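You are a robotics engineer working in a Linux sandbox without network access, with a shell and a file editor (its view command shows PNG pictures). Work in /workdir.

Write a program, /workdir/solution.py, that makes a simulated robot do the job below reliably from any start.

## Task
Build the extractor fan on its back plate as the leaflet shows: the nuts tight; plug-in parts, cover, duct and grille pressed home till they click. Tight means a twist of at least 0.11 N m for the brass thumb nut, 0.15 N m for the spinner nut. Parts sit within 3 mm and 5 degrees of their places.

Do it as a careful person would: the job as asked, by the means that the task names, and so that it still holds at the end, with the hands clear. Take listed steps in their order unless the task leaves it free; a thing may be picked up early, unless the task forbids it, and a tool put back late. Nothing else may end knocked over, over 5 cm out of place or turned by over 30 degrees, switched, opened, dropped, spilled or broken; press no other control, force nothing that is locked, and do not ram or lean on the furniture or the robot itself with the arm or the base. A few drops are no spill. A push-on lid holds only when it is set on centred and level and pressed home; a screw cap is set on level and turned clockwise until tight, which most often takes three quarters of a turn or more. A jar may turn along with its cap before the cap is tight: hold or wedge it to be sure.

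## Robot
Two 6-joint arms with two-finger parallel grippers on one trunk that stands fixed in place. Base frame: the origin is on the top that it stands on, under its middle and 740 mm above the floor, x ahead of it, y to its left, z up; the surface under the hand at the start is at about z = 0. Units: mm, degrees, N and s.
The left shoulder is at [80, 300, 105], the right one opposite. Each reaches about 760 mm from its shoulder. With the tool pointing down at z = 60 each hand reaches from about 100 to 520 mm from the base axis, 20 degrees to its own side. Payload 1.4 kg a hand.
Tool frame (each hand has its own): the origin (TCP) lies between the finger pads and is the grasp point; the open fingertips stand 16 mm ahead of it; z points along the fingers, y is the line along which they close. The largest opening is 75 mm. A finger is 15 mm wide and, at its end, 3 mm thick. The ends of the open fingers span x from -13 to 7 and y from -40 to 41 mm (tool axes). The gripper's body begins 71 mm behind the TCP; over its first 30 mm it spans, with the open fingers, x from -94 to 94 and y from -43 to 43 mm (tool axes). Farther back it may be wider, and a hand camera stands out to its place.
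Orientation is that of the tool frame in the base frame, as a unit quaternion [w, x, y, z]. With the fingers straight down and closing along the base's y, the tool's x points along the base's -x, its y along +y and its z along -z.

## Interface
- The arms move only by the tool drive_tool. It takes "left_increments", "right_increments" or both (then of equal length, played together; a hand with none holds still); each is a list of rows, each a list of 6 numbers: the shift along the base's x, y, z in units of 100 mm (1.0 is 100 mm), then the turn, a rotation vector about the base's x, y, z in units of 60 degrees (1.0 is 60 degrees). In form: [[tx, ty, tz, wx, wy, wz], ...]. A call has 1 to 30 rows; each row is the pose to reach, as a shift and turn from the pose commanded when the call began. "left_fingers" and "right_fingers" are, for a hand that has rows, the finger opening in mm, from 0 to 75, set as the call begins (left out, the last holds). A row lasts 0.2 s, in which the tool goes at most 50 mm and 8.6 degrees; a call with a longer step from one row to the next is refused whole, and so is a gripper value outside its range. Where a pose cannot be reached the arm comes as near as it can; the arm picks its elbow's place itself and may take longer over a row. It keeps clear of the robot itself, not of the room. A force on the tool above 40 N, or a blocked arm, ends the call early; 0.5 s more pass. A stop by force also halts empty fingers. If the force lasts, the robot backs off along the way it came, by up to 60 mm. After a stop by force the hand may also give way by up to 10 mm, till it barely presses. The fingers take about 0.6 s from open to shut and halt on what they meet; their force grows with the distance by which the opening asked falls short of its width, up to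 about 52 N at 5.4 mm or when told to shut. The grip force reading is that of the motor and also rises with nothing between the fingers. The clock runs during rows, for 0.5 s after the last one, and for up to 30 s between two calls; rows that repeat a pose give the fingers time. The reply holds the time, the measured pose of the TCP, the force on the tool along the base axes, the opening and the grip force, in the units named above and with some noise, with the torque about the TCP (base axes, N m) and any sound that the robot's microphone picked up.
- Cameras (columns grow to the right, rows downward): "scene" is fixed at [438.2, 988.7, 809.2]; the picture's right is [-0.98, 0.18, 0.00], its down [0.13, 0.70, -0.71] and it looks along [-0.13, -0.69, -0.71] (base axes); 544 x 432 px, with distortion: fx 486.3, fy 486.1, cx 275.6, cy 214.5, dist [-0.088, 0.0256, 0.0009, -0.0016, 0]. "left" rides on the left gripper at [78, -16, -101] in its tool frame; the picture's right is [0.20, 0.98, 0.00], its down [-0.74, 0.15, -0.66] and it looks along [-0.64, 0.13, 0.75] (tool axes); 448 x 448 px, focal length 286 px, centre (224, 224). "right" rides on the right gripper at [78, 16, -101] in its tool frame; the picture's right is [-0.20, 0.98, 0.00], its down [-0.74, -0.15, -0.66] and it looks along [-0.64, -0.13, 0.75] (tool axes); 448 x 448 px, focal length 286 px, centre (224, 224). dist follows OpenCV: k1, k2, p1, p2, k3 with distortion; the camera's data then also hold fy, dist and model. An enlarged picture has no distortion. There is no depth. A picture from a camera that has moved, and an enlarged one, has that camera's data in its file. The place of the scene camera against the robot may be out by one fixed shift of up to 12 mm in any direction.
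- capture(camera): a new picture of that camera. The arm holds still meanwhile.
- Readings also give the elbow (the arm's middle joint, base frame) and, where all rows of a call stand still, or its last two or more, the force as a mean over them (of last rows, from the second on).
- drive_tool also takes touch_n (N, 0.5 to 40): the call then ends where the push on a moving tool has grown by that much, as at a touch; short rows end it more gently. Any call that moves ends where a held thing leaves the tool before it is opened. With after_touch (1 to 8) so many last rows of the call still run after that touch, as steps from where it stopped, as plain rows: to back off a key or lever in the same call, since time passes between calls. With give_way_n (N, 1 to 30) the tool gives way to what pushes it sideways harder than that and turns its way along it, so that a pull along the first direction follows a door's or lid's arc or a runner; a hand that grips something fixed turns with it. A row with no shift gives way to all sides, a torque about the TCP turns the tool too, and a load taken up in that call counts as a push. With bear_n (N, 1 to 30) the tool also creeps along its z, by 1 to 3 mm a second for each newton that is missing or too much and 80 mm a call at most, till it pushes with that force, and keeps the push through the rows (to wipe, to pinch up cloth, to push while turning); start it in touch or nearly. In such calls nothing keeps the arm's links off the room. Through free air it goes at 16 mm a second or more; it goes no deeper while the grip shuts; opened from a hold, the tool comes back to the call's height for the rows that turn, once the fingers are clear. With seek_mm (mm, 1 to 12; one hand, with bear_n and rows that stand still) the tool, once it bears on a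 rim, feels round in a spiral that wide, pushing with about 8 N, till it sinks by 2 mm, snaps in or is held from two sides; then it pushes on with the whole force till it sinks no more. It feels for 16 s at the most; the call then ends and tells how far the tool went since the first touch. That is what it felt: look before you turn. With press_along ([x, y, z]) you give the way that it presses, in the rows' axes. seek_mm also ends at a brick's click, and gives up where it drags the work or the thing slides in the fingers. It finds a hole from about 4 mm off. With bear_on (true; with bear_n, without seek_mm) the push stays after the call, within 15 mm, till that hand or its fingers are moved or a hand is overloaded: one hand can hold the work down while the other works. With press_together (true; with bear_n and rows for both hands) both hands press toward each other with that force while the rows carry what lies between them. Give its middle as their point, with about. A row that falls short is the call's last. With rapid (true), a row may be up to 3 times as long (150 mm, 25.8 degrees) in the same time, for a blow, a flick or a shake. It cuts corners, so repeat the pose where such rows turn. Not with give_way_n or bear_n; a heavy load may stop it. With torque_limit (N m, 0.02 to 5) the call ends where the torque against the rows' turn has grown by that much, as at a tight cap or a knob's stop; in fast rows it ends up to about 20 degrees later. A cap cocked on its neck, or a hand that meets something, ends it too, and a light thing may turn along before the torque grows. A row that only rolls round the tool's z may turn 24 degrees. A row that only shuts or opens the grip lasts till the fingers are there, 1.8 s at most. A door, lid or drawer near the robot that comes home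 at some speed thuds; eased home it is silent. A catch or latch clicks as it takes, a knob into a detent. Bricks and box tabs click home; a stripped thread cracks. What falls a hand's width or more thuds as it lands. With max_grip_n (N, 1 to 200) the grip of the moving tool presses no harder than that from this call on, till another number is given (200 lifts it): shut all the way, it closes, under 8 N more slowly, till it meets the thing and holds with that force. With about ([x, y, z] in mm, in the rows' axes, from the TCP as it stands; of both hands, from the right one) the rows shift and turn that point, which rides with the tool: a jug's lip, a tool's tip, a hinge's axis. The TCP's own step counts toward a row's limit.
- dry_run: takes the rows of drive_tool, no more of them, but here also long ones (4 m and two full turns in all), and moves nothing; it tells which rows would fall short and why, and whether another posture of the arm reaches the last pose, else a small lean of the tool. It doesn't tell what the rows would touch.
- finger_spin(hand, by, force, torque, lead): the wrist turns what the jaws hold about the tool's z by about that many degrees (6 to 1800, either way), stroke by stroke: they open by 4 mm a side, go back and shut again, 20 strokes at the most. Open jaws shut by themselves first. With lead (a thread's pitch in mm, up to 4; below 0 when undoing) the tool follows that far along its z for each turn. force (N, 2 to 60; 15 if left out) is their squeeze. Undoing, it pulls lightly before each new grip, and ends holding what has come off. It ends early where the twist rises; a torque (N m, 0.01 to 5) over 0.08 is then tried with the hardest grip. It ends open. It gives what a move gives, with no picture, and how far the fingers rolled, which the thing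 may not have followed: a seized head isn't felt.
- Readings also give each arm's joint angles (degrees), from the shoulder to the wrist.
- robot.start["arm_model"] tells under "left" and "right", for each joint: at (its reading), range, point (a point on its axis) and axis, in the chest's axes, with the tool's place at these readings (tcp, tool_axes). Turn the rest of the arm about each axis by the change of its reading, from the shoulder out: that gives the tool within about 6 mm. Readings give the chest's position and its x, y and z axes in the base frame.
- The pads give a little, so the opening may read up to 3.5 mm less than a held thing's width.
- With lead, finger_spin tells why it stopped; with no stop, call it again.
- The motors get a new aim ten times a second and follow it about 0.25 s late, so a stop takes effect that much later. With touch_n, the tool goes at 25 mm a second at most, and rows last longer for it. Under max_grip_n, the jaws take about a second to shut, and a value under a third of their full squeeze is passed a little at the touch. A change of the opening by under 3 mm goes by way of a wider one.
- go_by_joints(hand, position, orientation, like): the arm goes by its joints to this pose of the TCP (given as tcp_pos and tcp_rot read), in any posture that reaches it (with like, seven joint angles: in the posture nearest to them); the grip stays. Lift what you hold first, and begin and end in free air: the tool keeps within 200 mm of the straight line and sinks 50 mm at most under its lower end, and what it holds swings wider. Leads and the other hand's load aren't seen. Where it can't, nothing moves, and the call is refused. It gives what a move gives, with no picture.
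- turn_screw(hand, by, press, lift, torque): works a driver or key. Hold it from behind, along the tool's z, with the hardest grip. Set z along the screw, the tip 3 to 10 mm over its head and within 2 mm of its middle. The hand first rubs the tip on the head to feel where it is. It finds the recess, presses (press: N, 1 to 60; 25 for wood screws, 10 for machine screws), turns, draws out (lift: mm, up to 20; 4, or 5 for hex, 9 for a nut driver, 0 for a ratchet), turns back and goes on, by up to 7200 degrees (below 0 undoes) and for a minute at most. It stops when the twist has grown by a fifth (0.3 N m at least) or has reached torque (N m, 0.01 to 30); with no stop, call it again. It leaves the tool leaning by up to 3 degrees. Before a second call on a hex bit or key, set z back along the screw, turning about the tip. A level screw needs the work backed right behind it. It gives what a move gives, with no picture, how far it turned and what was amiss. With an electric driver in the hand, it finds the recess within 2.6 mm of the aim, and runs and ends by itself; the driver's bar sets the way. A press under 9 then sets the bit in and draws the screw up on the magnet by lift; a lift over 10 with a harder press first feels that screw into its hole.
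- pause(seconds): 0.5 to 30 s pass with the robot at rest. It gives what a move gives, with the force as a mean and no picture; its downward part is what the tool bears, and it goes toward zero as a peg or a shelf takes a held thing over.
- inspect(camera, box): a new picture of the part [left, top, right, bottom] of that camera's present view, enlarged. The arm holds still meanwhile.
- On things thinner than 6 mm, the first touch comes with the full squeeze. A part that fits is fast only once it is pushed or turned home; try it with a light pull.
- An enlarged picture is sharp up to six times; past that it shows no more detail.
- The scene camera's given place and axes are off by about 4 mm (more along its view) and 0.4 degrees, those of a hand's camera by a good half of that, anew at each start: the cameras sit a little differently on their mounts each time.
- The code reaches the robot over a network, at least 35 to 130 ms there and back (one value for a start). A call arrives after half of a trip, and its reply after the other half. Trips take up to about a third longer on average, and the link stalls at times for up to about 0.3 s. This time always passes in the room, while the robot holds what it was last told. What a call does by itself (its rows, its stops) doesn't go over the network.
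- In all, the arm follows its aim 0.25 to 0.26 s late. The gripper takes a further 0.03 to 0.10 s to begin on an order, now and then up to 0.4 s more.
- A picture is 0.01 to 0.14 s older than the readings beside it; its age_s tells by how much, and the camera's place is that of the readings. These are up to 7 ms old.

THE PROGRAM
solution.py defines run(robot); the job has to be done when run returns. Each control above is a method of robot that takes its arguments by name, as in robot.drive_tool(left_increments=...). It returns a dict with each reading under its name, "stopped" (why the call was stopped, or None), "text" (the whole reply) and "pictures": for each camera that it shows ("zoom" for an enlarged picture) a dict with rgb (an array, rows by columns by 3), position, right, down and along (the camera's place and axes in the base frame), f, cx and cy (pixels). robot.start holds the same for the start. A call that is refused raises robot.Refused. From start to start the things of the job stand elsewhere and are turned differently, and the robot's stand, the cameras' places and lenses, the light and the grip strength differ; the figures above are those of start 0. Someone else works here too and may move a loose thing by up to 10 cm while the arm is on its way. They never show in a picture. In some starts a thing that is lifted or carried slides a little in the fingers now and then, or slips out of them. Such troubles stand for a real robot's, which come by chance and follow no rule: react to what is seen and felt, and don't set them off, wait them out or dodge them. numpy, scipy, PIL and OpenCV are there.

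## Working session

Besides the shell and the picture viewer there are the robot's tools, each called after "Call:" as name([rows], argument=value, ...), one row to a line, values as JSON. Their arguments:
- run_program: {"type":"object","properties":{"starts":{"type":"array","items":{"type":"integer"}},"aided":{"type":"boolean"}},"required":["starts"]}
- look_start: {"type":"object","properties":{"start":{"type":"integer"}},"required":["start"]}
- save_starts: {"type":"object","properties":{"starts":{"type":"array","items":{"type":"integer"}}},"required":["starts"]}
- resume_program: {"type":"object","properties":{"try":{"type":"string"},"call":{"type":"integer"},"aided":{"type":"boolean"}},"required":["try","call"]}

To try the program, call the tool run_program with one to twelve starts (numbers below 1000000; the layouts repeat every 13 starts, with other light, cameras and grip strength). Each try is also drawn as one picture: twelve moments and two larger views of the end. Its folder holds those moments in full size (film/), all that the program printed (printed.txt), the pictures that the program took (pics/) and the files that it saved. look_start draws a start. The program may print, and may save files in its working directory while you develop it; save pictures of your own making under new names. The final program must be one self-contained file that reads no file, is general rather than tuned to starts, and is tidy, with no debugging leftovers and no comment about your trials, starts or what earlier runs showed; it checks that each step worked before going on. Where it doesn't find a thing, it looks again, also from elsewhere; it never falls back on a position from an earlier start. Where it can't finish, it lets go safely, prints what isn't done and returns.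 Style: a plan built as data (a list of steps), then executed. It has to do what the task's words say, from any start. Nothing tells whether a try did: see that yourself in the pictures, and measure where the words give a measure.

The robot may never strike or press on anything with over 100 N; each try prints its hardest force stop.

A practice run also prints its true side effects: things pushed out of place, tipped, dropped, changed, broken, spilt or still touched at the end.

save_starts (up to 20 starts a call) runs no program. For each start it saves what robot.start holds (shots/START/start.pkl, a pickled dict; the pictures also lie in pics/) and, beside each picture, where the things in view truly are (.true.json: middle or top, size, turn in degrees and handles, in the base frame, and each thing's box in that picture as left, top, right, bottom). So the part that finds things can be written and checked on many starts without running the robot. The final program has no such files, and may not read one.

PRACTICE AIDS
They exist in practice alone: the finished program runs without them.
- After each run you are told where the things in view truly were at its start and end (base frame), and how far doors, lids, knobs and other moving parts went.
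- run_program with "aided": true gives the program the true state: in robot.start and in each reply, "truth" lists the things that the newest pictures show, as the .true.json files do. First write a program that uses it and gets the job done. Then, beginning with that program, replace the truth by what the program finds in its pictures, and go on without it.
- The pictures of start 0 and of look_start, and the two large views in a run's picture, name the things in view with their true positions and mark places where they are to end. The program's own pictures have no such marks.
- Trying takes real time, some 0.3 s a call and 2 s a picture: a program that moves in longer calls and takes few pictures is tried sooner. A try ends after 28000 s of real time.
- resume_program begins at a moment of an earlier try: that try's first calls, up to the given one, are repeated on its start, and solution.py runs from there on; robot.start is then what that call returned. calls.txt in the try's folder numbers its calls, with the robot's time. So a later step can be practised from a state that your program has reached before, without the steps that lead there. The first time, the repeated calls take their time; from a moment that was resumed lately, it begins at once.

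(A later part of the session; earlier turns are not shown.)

```bash
cd /workdir; cat src/f_gauge.py src/g_room.py src/h_grips.py src/i_bench.py
```

```text
# ---------------------------------------------------------------------------------------------- calibration

@dataclass
class Sighting:
    """A camera's pose in the plate's frame, as fitted to a picture taken at the joint readings q."""
    arm: Arm
    q: np.ndarray
    camera: np.ndarray
    spread: np.ndarray
    match: float


def hand_body(camera, mount, opening):
    return Body(hand_model(round(opening)), camera @ inverse(mount), unsure=True)


def plate_guesses(view, camera):
    """Poses of the plate that pairs of red and yellow patches suggest."""
    def middles(hue):
        outlines = [view.spot(camera, p, SOCKET_TOP - 2)[:, :2] for p in patches(view.hues[hue], 15)]
        return [np.array(cv2.minAreaRect(o.astype(np.float32))[0]) for o in outlines]

    guesses = []
    for red in middles("red"):
        for yellow in middles("yellow"):
            if 30 < norm(yellow - red) < 52:
                yaw = np.degrees(np.arctan2(*(yellow - red)[::-1])) - 90
                guesses.append(standing(*red, yaw) @ standing(-SOCKET_X, 0))
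    return guesses


def acquire_plate(view, camera, mount, opening, expected=None):
    """The camera's pose in the plate's frame, found from a rough pose. Gives None if the plate is not seen."""
    plate, tries = [Body(PLATE, np.eye(4))], []
    for guess in plate_guesses(view, camera) + ([] if expected is None else [expected]):
        for yaw in (0, -4, 4, -8, 8):
            rough = standing(SOCKET_X, 0, yaw) @ standing(-SOCKET_X, 0) @ inverse(guess) @ camera
            edges = expected_edges(view, rough, plate, [hand_body(rough, mount, opening)])
            if len(edges.points) > 150:
                shift, merit = best_shift(edges, rough, 12)
                tries.append((merit, rough @ pose(R=turn(np.degrees([shift[1], -shift[0], 0]) / view.f))))
    for _, rough in sorted(tries, key=lambda t: -t[0])[:3]:
        result = fit([view], rough, plate, [hand_body(rough, mount, opening)], np.eye(4), [20, 20, 20, 4, 4, 4],
                     [10, 7, 5, 3, 2, 1])
        if result.match > 0.7 and result.count > 150:
            return inverse(result.move) @ rough, result
    return None


class Gauge:
    """Finds the flaws of both arms, and the pose of the plate, from all sightings of the plate."""

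    NOISE = np.array([0.4, 0.4, 0.25, 0.05, 0.05, 0.07])

    def __init__(self, arms):
        self.arms, self.sightings, self.plate = arms, [], None
        self.mounts = {arm: (FLAW_MEAN[15:], FLAW_SPREAD[15:]) for arm in arms}

    def misses(self, state):
        to_plate = inverse(standing(*state[:3]))
        chains = {arm: Chain(arm.name, flaws) for arm, flaws in zip(self.arms, state[3:].reshape(len(self.arms), -1))}
        misses = [(chain.flaws - np.r_[FLAW_MEAN[:15], self.mounts[arm][0]]) / np.r_[FLAW_SPREAD[:15], self.mounts[arm][1]]
                  for arm, chain in chains.items()]
        misses += [(chain.tool(arm.home)[:3, 3] - arm.ideal.tool(arm.home)[:3, 3]) / 3 for arm, chain in chains.items()]
        misses += [twist_of(to_plate @ chains[s.arm].camera(s.q) @ inverse(s.camera)) / np.hypot(s.spread, self.NOISE)
                   for s in self.sightings]
        return np.concatenate(misses)

    def solve(self):
        if self.plate is None:
            first = self.sightings[0]
            self.plate = first.arm.chain.camera(first.q) @ inverse(first.camera)
        state = np.concatenate([self.plate[:2, 3], [yaw_of(self.plate)]] + [arm.chain.flaws for arm in self.arms])
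        state = adjust(self.misses, state, 3)
        self.plate = standing(*state[:3])
        for arm, flaws in zip(self.arms, state[3:].reshape(len(self.arms), -1)):
            arm.chain = Chain(arm.name, flaws)
        return state


# ---------------------------------------------------------------------------------------------- free space

TRAVEL_HEIGHT, TRAVEL_MARGIN = 105.0, 25.0


def arm_balls(chain, q):
    """Balls (x, y, z, radius) that cover the arm behind the hand: the camera and wrist first, the upper arm last."""
    (shoulder, elbow, joint, middle), T = chain.skeleton(q)
    aside = -16 * chain.side
    hand = carry(T, [(84, aside, -108), (50, aside, -118), (18, aside, -122), (-44, 0, -120)])
    links = [a + (b - a) * share for a, b in ((joint, elbow), (elbow, shoulder)) for share in (0, 0.2, 0.4, 0.6, 0.8)]
    return np.c_[np.vstack([hand, middle, links]), [22, 16, 16, 48, 42, 42, 36, 36, 36, 42, 50, 42, 38, 38, 42]]


def distance_to(bodies, points, radii=0.0, limit=40.0):
    """The least distance, up to limit, between some balls and some bodies."""
    radii = np.broadcast_to(radii, len(points))
    low, high = points.min(0) - radii.max(), points.max(0) + radii.max()
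    for body in bodies:
        model, middle = body.model, body.middle
        if norm(middle - np.clip(middle, low, high)) < model.reach + limit:
            own = (points - body.T[:3, 3]) @ body.T[:3, :3]
            to_box = norm(own - np.clip(own, model.low, model.high))
            near = to_box - radii < limit
            if near.any():
                apart = model.distance(own[near])
                limit = min(limit, (np.where(to_box[near] > 0, np.maximum(apart, to_box[near]), apart) - radii[near]).min())
    return limit


@dataclass
class Space:
    """What one arm must keep clear of, with its fingers at some opening and a load (a body in the tool's frame)."""
    arm: Arm
    bodies: list
    other_arm: np.ndarray
    opening: float
    load: Body = None

    def points(self, T):
        cloud = hand_model(round(self.opening)).cloud
        return carry(T, cloud if self.load is None else np.vstack([cloud, carry(self.load.T, self.load.model.cloud)]))

    def measure(self, q):
        """The clearance from all things, the height of the hand's or the load's lowest point, and the tool's place."""
        T, balls = self.arm.chain.tool(q), arm_balls(self.arm.chain, q)
        points = self.points(T)
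        behind_fingers = np.flatnonzero(hand_model(round(self.opening)).cloud[:, 2] < -40)
        clear = min(distance_to(self.bodies, points), distance_to(self.bodies, balls[:10, :3], balls[:10, 3]),
                    (balls[:10, 2] - balls[:10, 3]).min() - 4, points[behind_fingers, 2].min() - 4)
        coarse = np.c_[points[::12], np.full(len(points[::12]), 8.0)]
        for one, other in ((np.vstack([coarse, balls]), self.other_arm), (np.vstack([coarse, balls[:4]]), balls[11:])):
            clear = min(clear, (norm(one[:, None, :3] - other[:, :3]) - one[:, 3:] - other[:, 3]).min())
        return clear, points[:, 2].min(), T[:3, 3]

    def free(self, q, margin=TRAVEL_MARGIN, height=TRAVEL_MARGIN):
        if q is None:
            return False
        clear, low, _ = self.measure(q)
        return clear >= margin and low >= height

    def raised(self, q, height, reach=np.inf):
        """Joint angles that lift everything held to the height, drawn in to reach, with as little tilt as will do."""
        T = self.arm.chain.tool(q)
        out = (T[:3, 3] - T[:3, :3] @ WRIST_TO_TCP - self.arm.chain.base) * (1, 1, 0)
        T = shifted(T, -unit(out) * max(0, norm(out) - reach))
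        for tilt in range(0, 61, 6):
            tilted = pose(T[:3, 3], turn(np.cross(unit(out), Z) * tilt) @ T[:3, :3])
            lifted = self.arm.chain.solve(shifted(tilted, Z * max(0, height - self.points(tilted)[:, 2].min())))
            if lifted is not None:
                return lifted
        return q

    def detours(self, start, goal):
        """Corners through which a path may run, the plainest first."""
        def drawn_back(q):
            further = self.arm.chain.solve(self.arm.chain.tool(q) @ pose(-45 * Z))
            return [q] if further is None else [q, further]

        yield []
        for height, reach in ((120, np.inf), (160, np.inf), (130, 330), (220, np.inf), (190, 270), (300, 330)):
            for leave, come in product(drawn_back(start), drawn_back(goal)):
                first, last = self.raised(leave, height, reach), self.raised(come, height, reach)
                for middle in ([], [np.r_[first[:4], last[4:]]], [np.r_[last[:4], first[4:]]]):
                    yield [leave, first, *middle, last, come]
                yield [leave, self.raised(leave, 120), first, last, self.raised(come, 120), come]

    def route(self, start, goal):
        """A path of joint angles that runs high and clear of everything, with less margin if need be; or None."""
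        ends, known = [self.measure(q) for q in (start, goal)], {}

        def leeway(q):
            """The share of the wanted clearance that a posture has; less is wanted near the two ends."""
            key = q.round(2).tobytes()
            if key not in known:
                clear, low, at = self.measure(q)
                wanted = min(TRAVEL_MARGIN, *(c - 3 + 0.12 * norm(at - p) for c, _, p in ends))
                high = min(TRAVEL_HEIGHT, *(h - 12 + 0.6 * norm((at - p)[:2]) for _, h, p in ends))
                known[key] = (low >= high) * (1.0 if clear >= wanted else clear / max(wanted, 3))
            return known[key]

        for share in (1.0, 0.7, 0.45):
            for via in self.detours(start, goal):
                corners = [start, *via, goal]
                path = [q for a, b in zip(corners, corners[1:]) if a is not b
                        for q in np.linspace(a, b, int(abs(b - a).max() / 3) + 2)[1:]]
                if all(leeway(q) >= share for q in path[::4] + path):
                    return path or [goal]
        return None


# ---------------------------------------------------------------------------------------------- grips

@dataclass
class Hold:
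    """A place to grip a part: where the fingertips' middle goes, the way they close (an azimuth) and the width.

    Fingers that come askew by some degrees turn the part by so much as they shut.
    """
    at: tuple
    azimuth: float
    width: float
    cost: float = 0.0
    skew: float = 0.0


def all_round(height, width):
    return [Hold((0, 0, height), azimuth, width) for azimuth in range(0, 360, 12)]


def across_box(height, along_x, along_y):
    return [Hold((0, 0, height), azimuth, along_y if azimuth % 180 else along_x) for azimuth in range(0, 360, 90)]


@dataclass(eq=False)
class Kind:
    """A kind of part, with its weight in N. It looks the same after a turn by `period` degrees (0: any turn)."""
    name: str
    count: int
    weight: float
    period: float
    hues: tuple
    holds: list

    @property
    def model(self):
        return MODELS[self.name]

    @cached_property
    def bulk(self):
        """The side of a square that is about as large as the part looks."""
        grid = np.mgrid[-120:120:1.0, -120:120:1.0].reshape(2, -1).T
        eye = 3000 * unit(np.array([1.0, 0.5, 1.6]))
        rays = unit(grid @ np.linalg.svd(eye[None])[2][1:] - eye)
        return np.sqrt((cast([Body(self.model, np.eye(4))], eye, rays)[2] >= 0).sum())


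KINDS = {kind.name: kind for kind in (
    Kind("grommet", 3, 0.0, 0, ("black", "grey"), all_round(2.5, 16)),
    Kind("motor", 1, 1.5, 120, ("black", "grey", "wood"), all_round(18, 42)),
    Kind("thumb nut", 3, 0.2, 0, ("yellow", "wood"), all_round(13, 17)),
    Kind("damp sensor", 1, 0.1, 180, ("black", "grey"), across_box(12, 20, 18)),
    Kind("timer", 1, 0.1, 180, ("red",), across_box(14, 28, 16)),
    Kind("capacitor", 1, 0.1, 0, ("yellow", "wood"), all_round(15, 18)),
    Kind("cover", 1, 0.5, 180, ("grey",), [Hold((0, y, 33 if skew else 20), azimuth, 44, abs(y) / 3 + abs(skew), skew)
                                           for y, azimuth, skew in product(range(-48, 49, 12), (0, 180), (0, -12, 12, -24, 24))]),
    Kind("impeller", 1, 0.4, 60, ("blue",), all_round(19.5, 38.5)),
    Kind("spinner nut", 1, 0.1, 0, ("grey",), all_round(3, 26)),
    Kind("duct", 1, 1.2, 0, ("grey",), [Hold(61 * heading(azimuth) + 74 * Z, azimuth + flip, 3)
                                   for azimuth in range(0, 360, 12) for flip in (0, 180)]),
    Kind("grille", 1, 0.5, 0, ("grey",), all_round(12.5, 34.5)))}


@dataclass(eq=False)
class Part:
    """A part and its pose: in the base frame when loose, the tool's when held, and the plate's when fitted."""
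    kind: Kind
    T: np.ndarray
    merit: float = 0.0

    def body(self, frame=np.eye(4), unsure=False):
        return Body(self.kind.model, frame @ self.T, unsure)


def backed(T, by):
    return T @ pose((0, 0, -by))


@dataclass(eq=False)
class Grip:
    """The tool's pose in a part's frame, and how far back along the fingers its approach begins."""
    kind: Kind
    T: np.ndarray
    tilt: float
    width: float
    back: float
    cost: float
    askew: np.ndarray

    @property
    def opening(self):
        return round(np.clip(self.width + 16 + abs(yaw_of(self.askew)), 32, 75))

    def on(self, T, back=0.0):
        """The pose of the open hand at a part that stands at T, or so far back along the fingers."""
        return backed(T @ self.askew @ self.T, back)

    @cached_property
    def fits(self):
        """Whether the open hand is clear of the part itself."""
        hand, T = hand_model(self.opening), self.on(np.eye(4))
        return min(self.kind.model.distance(carry(T, hand.cloud)).min(),
                   hand.distance(carry(inverse(T), self.kind.model.cloud)).min()) > 1.2


TILTS = (0, 8, -8, 15, -15, 24, -24, 31, -31, 38, -38, 44, -44, 50, -50, -56, -62)


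@lru_cache(None)
def grips_of(kind):
    """The grips of a kind of part, the upright ones first. A grip is tilted about the line along which it closes."""
    grips = []
    for hold in kind.holds:
        for tilt in TILTS:
            R = turn(Z * (hold.azimuth - 90)) @ turn(Y * tilt) @ DOWN
            tcp = np.array(hold.at, float) - R @ (0, 0, TIP - 4)
            tcp[2] += hold.at[2] - min((tcp + R @ (x, 0, TIP))[2] for x in (FINGER[0][1], 7))
            back = min(kind.model.high[2] - hold.at[2] + 15, 38) / -R[2, 2]
            askew = pose(hold.at, turn(Z * hold.skew)) @ inverse(pose(hold.at))
            grips.append(Grip(kind, pose(tcp, R), tilt, hold.width, back, abs(tilt) + hold.cost, askew))
    return sorted(grips, key=lambda grip: grip.cost)


# ---------------------------------------------------------------------------------------------- bench

# Where the leaflet, and where any part, may stand as long as it has not been found.
FAR_SIDE = Body(Model([block((365, 1000), (-800, 800), (0, 300), GREY, step=99)]), np.eye(4))
LOW_AIR = Body(Model([block((-300, 1000), (-800, 800), (0, 95), GREY, step=99)]), np.eye(4))
CELLS = np.array([(x, y, 10.0) for x in range(-30, 781, 30) for y in range(-480, 721, 30)])


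def around(point, spread):
    """A weight for each cell that falls off with the distance from a point."""
    return np.exp(-0.5 * (norm((CELLS - point)[:, :2]) / spread) ** 2)


class Trouble(Exception):
    """A step did not work out."""


class Bench:
    """What is known of the table and the things on it, and the moves between them."""

    def __init__(self, robot):
        self.robot = robot
        self.arms = self.left, self.right = Arm(robot, "left"), Arm(robot, "right")
        self.gauge = Gauge(self.arms)
        self.plate = self.work = self.leaflet = None
        self.loose, self.fitted = [], []
        self.unknown, self.unseen = [FAR_SIDE, LOW_AIR], np.ones(len(CELLS))

    def fixtures(self):
        bodies = [Body(MAST, np.eye(4), True)] + [Body(ARM_FOOT, pose(arm.chain.base * (1, 1, 0)), True) for arm in self.arms]
        return bodies + ([] if self.leaflet is None else [Body(LEAFLET, self.leaflet, True)])

    def assembly(self, unsure=False):
        if self.plate is None:
            return []
        return [Body(PLATE, self.plate, unsure)] + [part.body(self.plate, unsure) for part in self.fitted]

    def scenery(self, but=(), unsure=False):
        return self.fixtures() + self.assembly(unsure) + [part.body(unsure=unsure) for part in self.loose if part not in but]

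    def other(self, arm):
        return self.right if arm is self.left else self.left

    def space(self, arm, opening=None, but=(), loaded=True):
        other = self.other(arm)
        return Space(arm, self.scenery(but) + self.unknown, arm_balls(other.chain, other.q),
                     arm.opening if opening is None else opening, arm.held.body() if loaded and arm.held else None)

    def way(self, arm, goal, fingers=0):
        """A clear path to some joint angles, by way of the parked posture if need be; or None."""
        space = self.space(arm, max(arm.opening, fingers))
        path = space.route(arm.q, goal)
        if path is None:
            legs = space.route(arm.q, PARKED), space.route(PARKED, goal)
            path = None if None in legs else legs[0] + legs[1]
        return path

    def check_hold(self, arm):
        """Makes sure that the held part is still between the fingers."""
        if arm.held and arm.opening < 1.2:
            name, arm.held = arm.held.kind.name, None
            self.unseen = np.maximum(self.unseen, 3 * around(arm.tool[:3, 3], 80))
            raise Trouble(f"the {name} has slipped out of the fingers")

    def check_move(self, arm, stopped):
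        if stopped:
            arm.rest(1.0)
        self.check_hold(arm)
        if stopped:
            raise Trouble(f"the {arm.name} arm was stopped: {stopped}")

    def travel(self, arm, goal, fingers=None):
        """Moves an arm through free air to some joint angles."""
        path = None if goal is None else self.way(arm, goal, fingers or 0)
        if path is None:
            raise Trouble(f"the {arm.name} arm has no clear way")
        arm.anchor()
        self.check_move(arm, arm.follow(path, fingers=fingers))

    def slide(self, arm, goal, speed=12.0):
        """Moves the tool straight to a pose."""
        path = arm.line(goal)
        if path is None:
            raise Trouble(f"the {arm.name} arm cannot reach")
        self.check_move(arm, arm.follow(path, speed))

    def close_view(self, arm, points, least=75):
        """An enlarged picture of some points."""
        pixels = WIDE_F * (lambda p: p[:, :2] / np.maximum(p[:, 2:], 1))(carry(inverse(arm.camera), points)) + WIDE_SIZE / 2
        side = np.clip(np.ptp(pixels, axis=0).max() + 24, least, WIDE_SIZE)
        corner = np.clip((pixels.min(0) + pixels.max(0) - side) / 2, 0, WIDE_SIZE - side)
        return arm.picture([int(v) for v in (*corner, *(corner.astype(int) + int(side)))])

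    def hand(self, arm):
        return Body(hand_model(round(arm.opening)), arm.tool, unsure=True)

    def park(self, arm):
        if abs(PARKED - arm.q).max() > 5:
            self.travel(arm, PARKED)
```

```bash
cd /workdir; cat src/j_survey.py src/k_handling.py
```

```text
# ---------------------------------------------------------------------------------------------- finding things

LEAFLET_FACE = np.array([(x, -96.5 + 151.5 * s, 265 * s) for x in range(-205, 206, 10) for s in np.linspace(0.01, 0.99, 30)])
LIKELY, SURE = 0.3, 0.5


@dataclass(eq=False)
class Look:
    """A wide picture of the table, with the posture of the robot as it was taken."""
    arm: Arm
    q: np.ndarray
    opening: float
    balls: np.ndarray
    view: View = None

    @property
    def camera(self):
        return self.arm.chain.camera(self.q)

    @property
    def hand(self):
        return Body(hand_model(round(self.opening)), self.arm.chain.tool(self.q), unsure=True)

    def hidden(self, bodies, rays):
        """For rays from the camera, whether the robot or one of the bodies is in the way."""
        eye = self.camera[:3, 3]
        to_balls = self.balls[:, :3] - eye
        along = rays @ to_balls.T
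        return ((cast([self.hand] + bodies, eye, rays)[2] >= 0)
                | ((along > 0) & (norm(to_balls) ** 2 - along ** 2 < (self.balls[:, 3] + 8) ** 2)).any(1))

    def shows(self, bodies):
        """How well each cell of the table is shown."""
        return clearness(self.camera) * np.where(self.hidden(bodies, unit(CELLS - self.camera[:3, 3])), 0.25, 1)

    def unexplained(self, bodies):
        """A mask of the pixels that show neither the robot nor one of the bodies."""
        grid = np.mgrid[1.5:WIDE_SIZE:4, 1.5:WIDE_SIZE:4].T
        hidden = self.hidden(bodies, self.view.rays(grid.reshape(-1, 2)) @ self.camera[:3, :3].T).reshape(grid.shape[:2])
        return cv2.dilate(np.kron(hidden, np.ones((4, 4))), np.ones((7, 7))) == 0

    def evidence(self, hues, unexplained):
        """A picture that is 1 where one of some hues shows, -1 where the bare table shows, and 0 elsewhere."""
        masks = self.view.hues
        return (sum(masks[hue] for hue in hues) - masks["table"].astype(int)).astype(np.float32) * unexplained

    def bare(self, body, unexplained):
        """The share of a body in whose place the picture shows the bare table."""
        local = carry(inverse(self.camera) @ body.T, body.model.cloud)
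        pixels = self.view.project(local)
        pixels = pixels[self.view.holds(pixels) & (local[:, 2] > 20)].round().astype(int)
        size = 2 * int(5 * self.view.f / norm(local.mean(0))) + 3
        table = cv2.erode(self.view.hues["table"].astype(np.uint8), np.ones((size, size))) & unexplained
        return table[pixels[:, 1], pixels[:, 0]].sum() / len(local)

    def overlap(self, body, evidence, reach):
        """Slides a body's shape over the evidence by up to reach pixels. Gives the best agreement, and the body there."""
        view, camera = self.view, self.camera
        local = carry(inverse(camera) @ body.T, body.model.corners)
        pixels = view.project(local).clip(-40, WIDE_SIZE + 40)
        step = max(1.0, np.ptp(pixels, axis=0).max() / 40)
        pad, size = int(reach / step), (np.ptp(pixels, axis=0) / step).astype(int) + 10
        grid = pixels.min(0) + step * (np.mgrid[-pad:size[0] + pad, -pad:size[1] + pad].T - 4)
        own = grid[pad:pad + size[1], pad:pad + size[0]]
        inside = cast([body], camera[:3, 3], view.rays(own.reshape(-1, 2)) @ camera[:3, :3].T)[2].reshape(size[::-1]) >= 0
        if local[:, 2].min() < 20 or not inside.any():
            return 0.0, body
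        near, far = (cv2.dilate(inside.astype(np.float32), np.ones((n, n))) for n in (3, 7))
        shape = inside / inside.sum() - (far - near) / max((far - near).sum(), 1)
        scores = cv2.matchTemplate((view.sample(grid, evidence) * view.holds(grid)).astype(np.float32),
                                   shape.astype(np.float32), cv2.TM_CCORR)
        _, score, _, best = cv2.minMaxLoc(scores)
        at = view.project(carry(inverse(camera), body.middle)) + step * (np.array(best) - pad)
        return score / 2, body.moved(pose(view.spot(camera, at, body.middle[2]) - body.middle))

    def trial(self, kind, rest, seed, evidence, reach, others):
        """The part that best explains the evidence around a pixel, lying in some way."""
        at = self.view.spot(self.camera, seed, carry(rest, kind.model.middle)[2])
        period = kind.period if rest[2, 2] > 0.5 else 360
        yaws = np.linspace(0, period, max(6, int(period * kind.model.reach / 700)) if period else 1, endpoint=False)
        bodies = [Body(kind.model, standing(*at[:2], yaw) @ rest) for yaw in yaws]
        score, body = max((self.overlap(body, evidence, reach) for body in bodies), key=lambda option: option[0])
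        if score < 0.3:
            return None
        body = self.overlap(body, evidence, 6)[1]
        result = fit([self.view], self.camera, [body], [self.hand] + others, pose(body.middle), [6, 6, 1, 0.2, 0.2, 12], [5, 3, 2, 1])
        T = result.move @ body.T @ inverse(rest)
        score = self.overlap(body.moved(result.move), evidence, 0)[0]
        nearness = min(1, 1.1 - norm(at - self.camera[:3, 3]) / 2500)
        return Part(kind, standing(*T[:2, 3], yaw_of(T)) @ rest, score * result.match * nearness)

    def parts(self, kinds, others, unexplained):
        """Parts of some kinds that may be in this picture besides the other bodies."""
        camera = self.camera
        for kind in kinds:
            evidence = self.evidence(kind.hues, unexplained)
            for patch in patches(cv2.morphologyEx((evidence > 0).astype(np.uint8), cv2.MORPH_OPEN, np.ones((2, 2))), 25):
                spots = self.view.spot(camera, patch, kind.model.middle[2])
                near = (norm(spots - camera[:3, 3]) < 620) & (abs(spots - CELLS.mean(0)) < np.ptp(CELLS, axis=0) / 2 + 40).all(1)
                if near.sum() < 25:
                    continue
                width = self.view.f * kind.bulk / np.median(carry(inverse(camera), spots[near])[:, 2])
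                if not 0.3 < near.sum() / width ** 2 < (5 if kind.bulk < 40 else 20):
                    continue
                reach = max(width / 2, 10)
                tiles = np.unique((patch[near] - patch[near].min(0)) // int(3.5 * reach), axis=0, return_inverse=True)[1].ravel()
                for tile in np.flatnonzero(np.bincount(tiles) > 0.25 * width ** 2):
                    part = self.trial(kind, np.eye(4), patch[near][tiles == tile].mean(0), evidence, reach, others)
                    if part:
                        yield part

    def leaflets(self):
        """Poses of the leaflet that the straight borders of the bare table suggest."""
        view, camera = self.view, self.camera
        table = cv2.morphologyEx(view.hues["table"].astype(np.uint8), cv2.MORPH_OPEN, np.ones((5, 5)))
        for contour in cv2.findContours(table, cv2.RETR_LIST, cv2.CHAIN_APPROX_NONE)[0]:
            corners = cv2.approxPolyDP(contour, 2.5, True)[:, 0]
            for ends in zip(corners, np.roll(corners, -1, 0)):
                a, b = sorted(view.spot(camera, np.array(ends), 0), key=lambda p: -np.arctan2(*(p - camera[:3, 3])[1::-1]))
                if norm(ends[0] - ends[1]) > 35 and 50 < norm(b - a) < 470 and view.holds(np.mean(ends, 0), 5):
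                    for corner, x in ((a, -210), (b, 210)):
                        yield standing(*corner[:2], np.degrees(np.arctan2(*(b - a)[1::-1]))) @ standing(-x, 96.5)

    def printed(self, others, leaflets):
        """For each pose of the leaflet, how much of its face shows print rather than a plain surface or the table."""
        blue = tone(self.view.smooth[..., 2])
        busy = cv2.blur(abs(blue - cv2.blur(blue, (7, 7))), (15, 15)) > 0.03
        evidence = np.where(self.view.hues["table"], -2, np.where(busy, 1, -0.5)) * self.unexplained(others)
        local = np.array([carry(inverse(self.camera) @ T, LEAFLET_FACE) for T in leaflets])
        pixels = self.view.project(local)
        return (self.view.sample(pixels, evidence.astype(np.float32)) * self.view.holds(pixels) * (local[..., 2] > 20)).mean(1)


def gaze(chain, target, yaw, pitch, lean, distance):
    """Joint angles at which the camera sees a target from a distance, in the part of its picture above the fingers."""
    out = target - chain.base
    R = turn(Z * np.degrees(np.arctan2(out[1], out[0]))) @ turn(-Y * pitch) @ turn(X * lean) @ turn(Z * yaw) @ DOWN
    return chain.solve(pose(target - R @ carry(chain.mount, distance * unit(np.array([0, -0.45, 1.0]))), R), 4.0)


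@lru_cache(None)
def lookouts(name):
    """Postures from which an arm can look over the table, and how well each one shows each cell."""
    chain, postures, shown = Chain(name, FLAW_MEAN), [], []
    for azimuth, r, z, tilt, yaw in product(range(-75, 91, 15), (200, 270, 350, 430), (160, 240), (0, 15, 30, 45), (-100, -50, 0, 50, 100)):
        azimuth *= -chain.side
        q = chain.solve(pose(chain.base + r * heading(azimuth) + z * Z, turn(Z * azimuth) @ turn(-Y * tilt) @ turn(Z * yaw) @ DOWN), 5.0)
        if q is not None:
            postures.append(q)
            shown.append(clearness(chain.camera(q)))
    return np.array(postures), np.array(shown)


def clearness(camera):
    """How well a hand's camera shows each cell of the table: near, from above, and clear of the fingers."""
    local = carry(inverse(camera), CELLS)
    u, v = (local[:, :2] / np.maximum(local[:, 2:], 1)).T
    steep = (camera[2, 3] - CELLS[:, 2]) / norm(local)
    return ((abs(u) < 0.7) & (v > -0.7) & (v < 0.75 * abs(u) - 0.1) & (v < 0.35)) * np.clip(
        np.minimum((640 - norm(local)) / 340, (steep - 0.35) / 0.3), 0, 1)


class Surveyor(Bench):
    """Finds the things on the table, and the flaws of the arms."""

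    def __init__(self, robot):
        super().__init__(robot)
        self.looks = []

    def outlook(self, arm, q, opening):
        other = self.other(arm)
        return Look(arm, q, opening, np.vstack([arm_balls(other.chain, other.q), arm_balls(arm.chain, q)[10:]]))

    def look(self, arm):
        look = replace(self.outlook(arm, arm.q, arm.opening), view=arm.picture())
        self.looks.append(look)
        self.unseen *= 1 - 0.85 * look.shows(self.fixtures())
        return look

    def interest(self):
        """How much each cell is worth a look: where a part may be, and most where one has been seen badly."""
        reach = np.min([norm(CELLS - arm.chain.base) for arm in self.arms], 0)
        chance = np.clip((780 - reach) / 100, 0, 1)
        if self.plate is not None:
            chance *= 0.1 + around(self.plate[:3, 3], 300)
        chance *= np.min([body.model.distance(carry(inverse(body.T), CELLS)) for body in self.fixtures()], 0) > 10
        return self.unseen * (chance + sum(150 * (1 - part.merit) ** 4 * around(part.T[:3, 3], 25) for part in self.loose))

    def look_around(self, interest, arms):
        """Looks from the free posture that shows most of the cells of interest and has not been used lately."""
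        options = []
        for arm in arms:
            postures, shown = lookouts(arm.name)
            ease = 1 / (1 + abs(postures - arm.q).max(1) / 300)
            for look in self.looks[-12:]:
                ease *= (look.arm is not arm) | (abs(postures - look.q).max(1) > 20)
            space = self.space(arm)
            for k in islice((k for k in np.argsort(-ease * (shown @ interest)) if space.free(postures[k], 30, 100)), 25):
                options.append((ease[k] * self.outlook(arm, postures[k], 10).shows(self.fixtures()) @ interest, arm, postures[k]))
        for _, arm, q in sorted(options, key=lambda option: -option[0]):
            if self.way(arm, q):
                self.travel(arm, q, None if arm.held else 10)
                return self.look(arm)
        raise Trouble("there is no place to look from")

    def lacking(self, kind):
        """How many parts of a kind are neither fitted, nor held, nor seen well."""
        sure = [part for part in self.loose if part.merit >= SURE] + self.fitted + [arm.held for arm in self.arms if arm.held]
        return kind.count - sum(part.kind is kind for part in sure)

    def notice(self, look):
        """Brings the list of loose parts up to date with a look."""
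        others = self.fixtures() + self.assembly(True) + [arm.held.body(arm.tool, True) for arm in self.arms if arm.held]
        unexplained, eye = look.unexplained(others), look.camera[:3, 3]
        for part in self.loose:
            bare = look.bare(part.body(), unexplained)
            if part.merit >= SURE > part.merit * (1 - bare) ** 2:
                self.unseen = np.maximum(self.unseen, 3 * around(part.T[:3, 3], 70))
            part.merit *= (1 - bare) ** 2
        kinds = [kind for kind in KINDS.values() if sum(part.kind is kind for part in self.fitted) < kind.count]
        old, self.loose = self.loose, []
        for part in sorted(old + list(look.parts(kinds, others, unexplained)), key=lambda part: -part.merit):
            body, better = part.body(), [other.body() for other in self.loose]
            if part.merit < LIKELY or distance_to(better, carry(body.T, body.model.cloud)) < 0:
                continue
            if part in old or part.merit > 0.7 or cast(better, eye, unit(body.middle - eye)[None])[2][0] < 0:
                self.loose.append(part)

    def search(self, wanted, tries):
        """Looks around, so many times at the most, for as long as something is wanted."""
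        for _ in range(tries):
            if not wanted():
                break
            self.notice(self.look_around(self.interest(), self.arms))

    def find(self, kind):
        """The loose parts of a kind, the one that was seen best first."""
        def found():
            return sorted((part for part in self.loose if part.kind is kind and part.merit >= SURE), key=lambda part: -part.merit)

        self.search(lambda: not found(), 30)
        if not found():
            raise Trouble(f"no {kind.name} is to be seen")
        return found()

    def find_leaflet(self):
        """Puts the leaflet where all looks so far agree with it best, if they show enough of it."""
        self.leaflet = None
        leaflets = [T for look in self.looks for T in look.leaflets() if 450 < T[0, 3] < 950]
        if leaflets:
            merits = sum(look.printed(self.scenery(unsure=True), leaflets) for look in self.looks)
            if merits.max() > 1.0:
                self.leaflet = leaflets[merits.argmax()]

    def sight_plate(self, look):
        """Adds a picture to those that gauge its arm, if it shows the plate."""
        found = acquire_plate(look.view, look.camera, look.arm.chain.mount, look.opening, self.gauge.plate)
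        if found:
            self.gauge.sightings.append(Sighting(look.arm, look.q, found[0], found[1].spread, found[1].match))
            self.gauge.solve()
            self.plate = self.gauge.plate

    def calibrate(self, arm, wanted):
        """Looks at the plate from postures that differ as much as they can."""
        space, target = self.space(arm), carry(self.plate, (25, 0, DECK))
        options = [gaze(arm.chain, target, *how) for how in product((0, -35, 35, -70, 70, -100, 100), (0, 15, 30, 45), (0, -20, 20), (220, 280, 340))]
        options = [q for q in options if space.free(q, 30, 60) and unit(arm.chain.camera(q)[:3, 3] - target)[2] > 0.55]
        for _ in range(wanted + 5):
            taken = [s.q for s in self.gauge.sightings if s.arm is arm]
            if len(taken) >= wanted or not options:
                break
            novelty = [min(norm((q - old) * (1, 1, 1, 1, 1.5, 0.5)) for old in taken or [arm.q]) for q in options]
            q = options.pop(np.argmax(novelty))
            if self.way(arm, q):
                self.travel(arm, q)
                self.sight_plate(self.look(arm))

    def survey(self):
        """Finds the plate, the leaflet and the parts, keeping out of the room that has not been seen yet."""
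        for arm in self.arms:
            arm.anchor()
            arm.follow([self.space(arm).raised(arm.q, 140, 300), PARKED], fingers=10)
        for _ in range(25):
            if self.plate is None:
                self.sight_plate(self.look_around(self.interest() * (0.2 + around(400 * X, 200)), self.arms))
        if self.plate is None:
            raise Trouble("the back plate is not to be seen")
        for arm in self.arms:
            self.park(self.other(arm))
            self.calibrate(arm, 3)
        for _ in range(8):
            self.find_leaflet()
            if self.leaflet is not None:
                break
            self.look_around(self.interest() * (CELLS[:, 0] > 450), self.arms)
        self.unknown = [LOW_AIR]
        for arm, views in ((self.right, 5), (self.left, 6)):
            self.park(self.other(arm))
            self.calibrate(arm, views)
        self.find_leaflet()
        for look in self.looks:
            self.notice(look)
        self.search(lambda: any(self.lacking(kind) > 0 for kind in KINDS.values()), 20)
        self.unknown = []


# ---------------------------------------------------------------------------------------------- handling

SLIPS = [np.array([x, 0, z, 0, swing, 0.0]) for x, z, swing in
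         ((0, 0, 0), (0, 5, 0), (0, -4, 0), (5, 0, 0), (-5, 0, 0), (0, 0, 10), (0, 0, -10))]


def limit_cost(q):
    """Grows as joints come near their limits."""
    return np.maximum(0, 10 - room_of(q)).sum() + abs(q[5]) / 25


def way_cost(space, poses, least):
    """The cost of passing through some poses of the tool; infinite if one is out of reach or has too little room."""
    joints = [space.arm.chain.solve(T, 3.0) for T in poses]
    if any(q is None for q in joints):
        return np.inf
    clear = np.inf
    for q in joints:
        clear = min(clear, space.measure(q)[0])
        if clear < least:
            return np.inf
    return max(limit_cost(q) for q in joints) + 40 / (clear + 1)


class Handler(Surveyor):
    """Picks parts up and puts them down."""

    def grip_cost(self, arm, part, grip, but=(), least=3.0):
        poses = [grip.on(part.T, grip.back * share) for share in (0, 0.5, 1)]
        return grip.cost + way_cost(self.space(arm, grip.opening, [part, *but], loaded=False), poses, least)

    def choose_grip(self, arm, part, onward=lambda grip: 0.0, but=()):
        """The best grip on a loose part, or None; onward tells the cost of what is to follow with a grip."""
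        best, least = None, np.inf
        for grip in grips_of(part.kind):
            if grip.cost >= least:
                break
            if arm.chain.solve(grip.on(part.T)) is None or not grip.fits or grip.cost + onward(grip) >= least:
                continue
            cost = onward(grip) + self.grip_cost(arm, part, grip, but)
            if cost < least:
                best, least = grip, cost
        if best:
            space = replace(self.space(arm, best.opening, but=[part, *but]), load=Body(part.kind.model, inverse(best.T)))
            if space.route(arm.chain.solve(best.on(part.T, best.back)), PARKED) is None:
                return None
        return best

    def choose_hand(self, part, but=()):
        """The arm that grips a part best, and its grip."""
        options = [(arm, self.choose_grip(arm, part, but=but)) for arm in self.arms]
        return min((option for option in options if option[1]), key=lambda option: option[1].cost, default=(None, None))

    def measure_loose(self, arm, part, span):
        """Fits a loose part to a close picture. Gives its pose and the fit."""
        body, camera = part.body(), arm.camera
        view = self.close_view(arm, carry(part.T, np.vstack([body.model.corners + span * d for d in (X, -X, Y, -Y)])))
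        others = [self.hand(arm)] + self.scenery(but=[part], unsure=True)
        edges = expected_edges(view, camera, [body], others)
        if len(edges.points) < 12:
            return part.T, Fit(np.eye(4), 0, 0, np.ones(6))
        scale = view.f / norm(body.middle - camera[:3, 3])
        shift, _ = best_shift(edges, camera, span * scale)
        at = view.project(carry(inverse(camera), body.middle)) + shift
        body = body.moved(pose(view.spot(camera, at, body.middle[2]) - body.middle))
        result = fit([view], camera, [body], others, pose(body.middle), [4, 4, 1.5, 0.3, 0.3, 6], [3, 2, 1.2, 0.8])
        return result.move @ body.T, result

    def fit_held(self, arm, view, others, prior, spans, start=None):
        """Fits the held part to a picture. Gives its pose in the tool's frame, and the match."""
        tool, T = arm.tool, arm.held.T if start is None else start
        result = fit([view], arm.camera, [Body(arm.held.kind.model, tool @ T)], [self.hand(arm)] + others,
                     tool @ pose(T[:3, 3]), prior, spans)
        return inverse(tool) @ result.move @ tool @ T, result.match

    def watch_held(self, arm, view, others):
        """Follows the held part if it has slid or swung between the fingers."""
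        self.check_hold(arm)
        held = arm.held
        match = self.fit_held(arm, view, others, [0.01] * 6, [0.8])[1]
        if match < 0.7 * held.merit:
            T, better = max((self.fit_held(arm, view, others, [4, 0.3, 4, 0.3, 8, 0.3], [4, 2.5, 1.5, 1, 0.6], twist(start) @ held.T)
                             for start in SLIPS), key=lambda option: option[1])
            if better > max(0.5, match + 0.25):
                held.T, held.merit = T, better

    def held_view(self, arm):
        corners = arm.held.kind.model.corners
        return self.close_view(arm, carry(arm.tool @ arm.held.T, np.vstack([corners - 5, corners + 5])))

    def pick(self, arm, part, grip):
        """Grips a loose part and lifts it clear."""
        name = part.kind.name
        self.travel(arm, arm.chain.solve(grip.on(part.T, grip.back), 1.0), grip.opening)
        T, result = self.measure_loose(arm, part, 14)
        there = result.match > 0.55
        if there:
            part.T, part.merit = standing(*T[:2, 3], yaw_of(T if part.kind.period else part.T)), 1.0
        else:
            part.merit, self.unseen = LIKELY, np.maximum(self.unseen, 3 * around(part.T[:3, 3], 70))
        self.notice(self.look(arm))
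        if not there or part not in self.loose:
            raise Trouble(f"the {name} is not where it was")
        part.merit = 0.7
        if self.grip_cost(arm, part, grip, least=0.5) == np.inf:
            raise Trouble(f"there is no room to grip the {name}")
        T = shifted(part.T, Z * T[2, 3])
        self.slide(arm, shifted(grip.on(T), Z * 3))
        arm.lower(arm.trim(grip.on(T), np.array([0, 0, TIP - 4]), 0.6, lean=0.7, turn_within=1.0, above=2.0))
        arm.grip(grip.width + 3, 2)
        arm.grip(0, 4, max_grip_n=200)
        arm.hold = grip
        if not max(1.2, grip.width - 5) < arm.opening < grip.width + 3:
            part.merit, self.unseen = LIKELY, np.maximum(self.unseen, 3 * around(part.T[:3, 3], 50))
            self.let_go(arm, grip.opening)
            raise Trouble(f"the fingers have missed the {name}")
        arm.held = Part(part.kind, inverse(arm.tool) @ T @ grip.askew, 0.8)
        arm.held.T[1, 3] = inverse(grip.T)[1, 3]
        self.loose.remove(part)
        self.slide(arm, backed(arm.tool, grip.back))
        view, others = self.held_view(arm), self.scenery(unsure=True)
        arm.held.T, match = self.fit_held(arm, view, others, [2, 1.5, 1.5, 0.7, 1.5, 1.5], [2.5, 1.5, 1, 0.6])
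        self.watch_held(arm, view, others)
        arm.held.merit = max(match, 0.5)

    def let_go(self, arm, opening):
        """Opens the fingers and draws them back."""
        arm.relax()
        arm.held = None
        arm.grip(max(arm.opening, arm.hold.width) + 1, 3)
        arm.grip(opening, 2)
        self.slide(arm, backed(arm.tool, arm.hold.back))

    def free_spots(self, kind):
        """Places on the table that both hands reach, the roomiest first."""
        spots = [np.array([x, y, 0.0]) for x in range(200, 421, 20) for y in range(-100, 161, 20)]
        things = self.scenery()
        room = [distance_to(things, spot + Z * np.array([[4.0], [20.0]]), limit=130) for spot in spots]
        merit = [min(r - kind.model.high[1], 70) - 0.4 * max(0, norm(s - self.left.chain.base) - 380)
                 - 0.2 * max(0, norm(s - self.right.chain.base) - 400) for s, r in zip(spots, room)]
        return [spots[k] for k in np.argsort(merit)[::-1] if room[k] > kind.model.high[1] + 15]

    def choose_spot(self, arm, suits):
        """The held part as it would stand on the best free spot where it suits."""
        held, grip = arm.held, arm.hold
        space = self.space(arm, grip.opening, loaded=False)
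        for spot in self.free_spots(held.kind)[:60]:
            places = [standing(*spot[:2], yaw) for yaw in range(0, 360, 15)]
            costs = [way_cost(space, [backed(T @ inverse(held.T), grip.back * s) for s in (0, 1)], 8.0) for T in places]
            for k in np.argsort(costs)[:4]:
                part = Part(held.kind, places[k], 0.7)
                if costs[k] < np.inf and suits(part):
                    return part
        raise Trouble(f"there is no free spot for the {held.kind.name}")

    def put_down(self, arm, suits=lambda part: True):
        """Stands the held part on a free spot where it suits."""
        held, grip = arm.held, arm.hold
        part = self.choose_spot(arm, suits)
        self.travel(arm, arm.chain.solve(backed(part.T @ inverse(held.T), grip.back), 1.0))
        self.watch_held(arm, self.held_view(arm), self.scenery(unsure=True))
        self.notice(self.look(arm))
        goal = part.T @ inverse(held.T)
        if way_cost(self.space(arm, grip.opening), [goal], 2.0) == np.inf:
            raise Trouble(f"the spot for the {held.kind.name} will not do")
        self.slide(arm, shifted(goal, Z * 3))
        arm.lower(arm.trim(shifted(goal, -2 * Z), held.T[:3, 3], 3.0, lean=1.0, turn_within=3.0, above=5.0))
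        self.check_hold(arm)
        rest = arm.tool @ held.T
        part.T = standing(*rest[:2, 3], yaw_of(rest))
        self.loose.append(part)
        self.let_go(arm, grip.opening)

    def bring_near(self, part, suits, patience=2):
        """Moves a loose part to a free spot where it suits; parts that are in the way of the hand go first."""
        self.park(self.left)
        arm, grip = self.choose_hand(part)
        if grip is None and patience:
            arm, grip = self.choose_hand(part, but=self.loose)
            for other in [other for other in self.loose if grip and other is not part]:
                if self.grip_cost(arm, part, grip, [rest for rest in self.loose if rest is not other]) == np.inf:
                    self.bring_near(other, lambda moved: norm(moved.T[:2, 3] - part.T[:2, 3]) > 150, patience - 1)
            arm, grip = self.choose_hand(part)
        if grip is None:
            raise Trouble(f"no hand can grip the {part.kind.name}")
        self.park(self.other(arm))
        self.pick(arm, part, grip)
        self.put_down(arm, suits)
        self.park(self.right)
```

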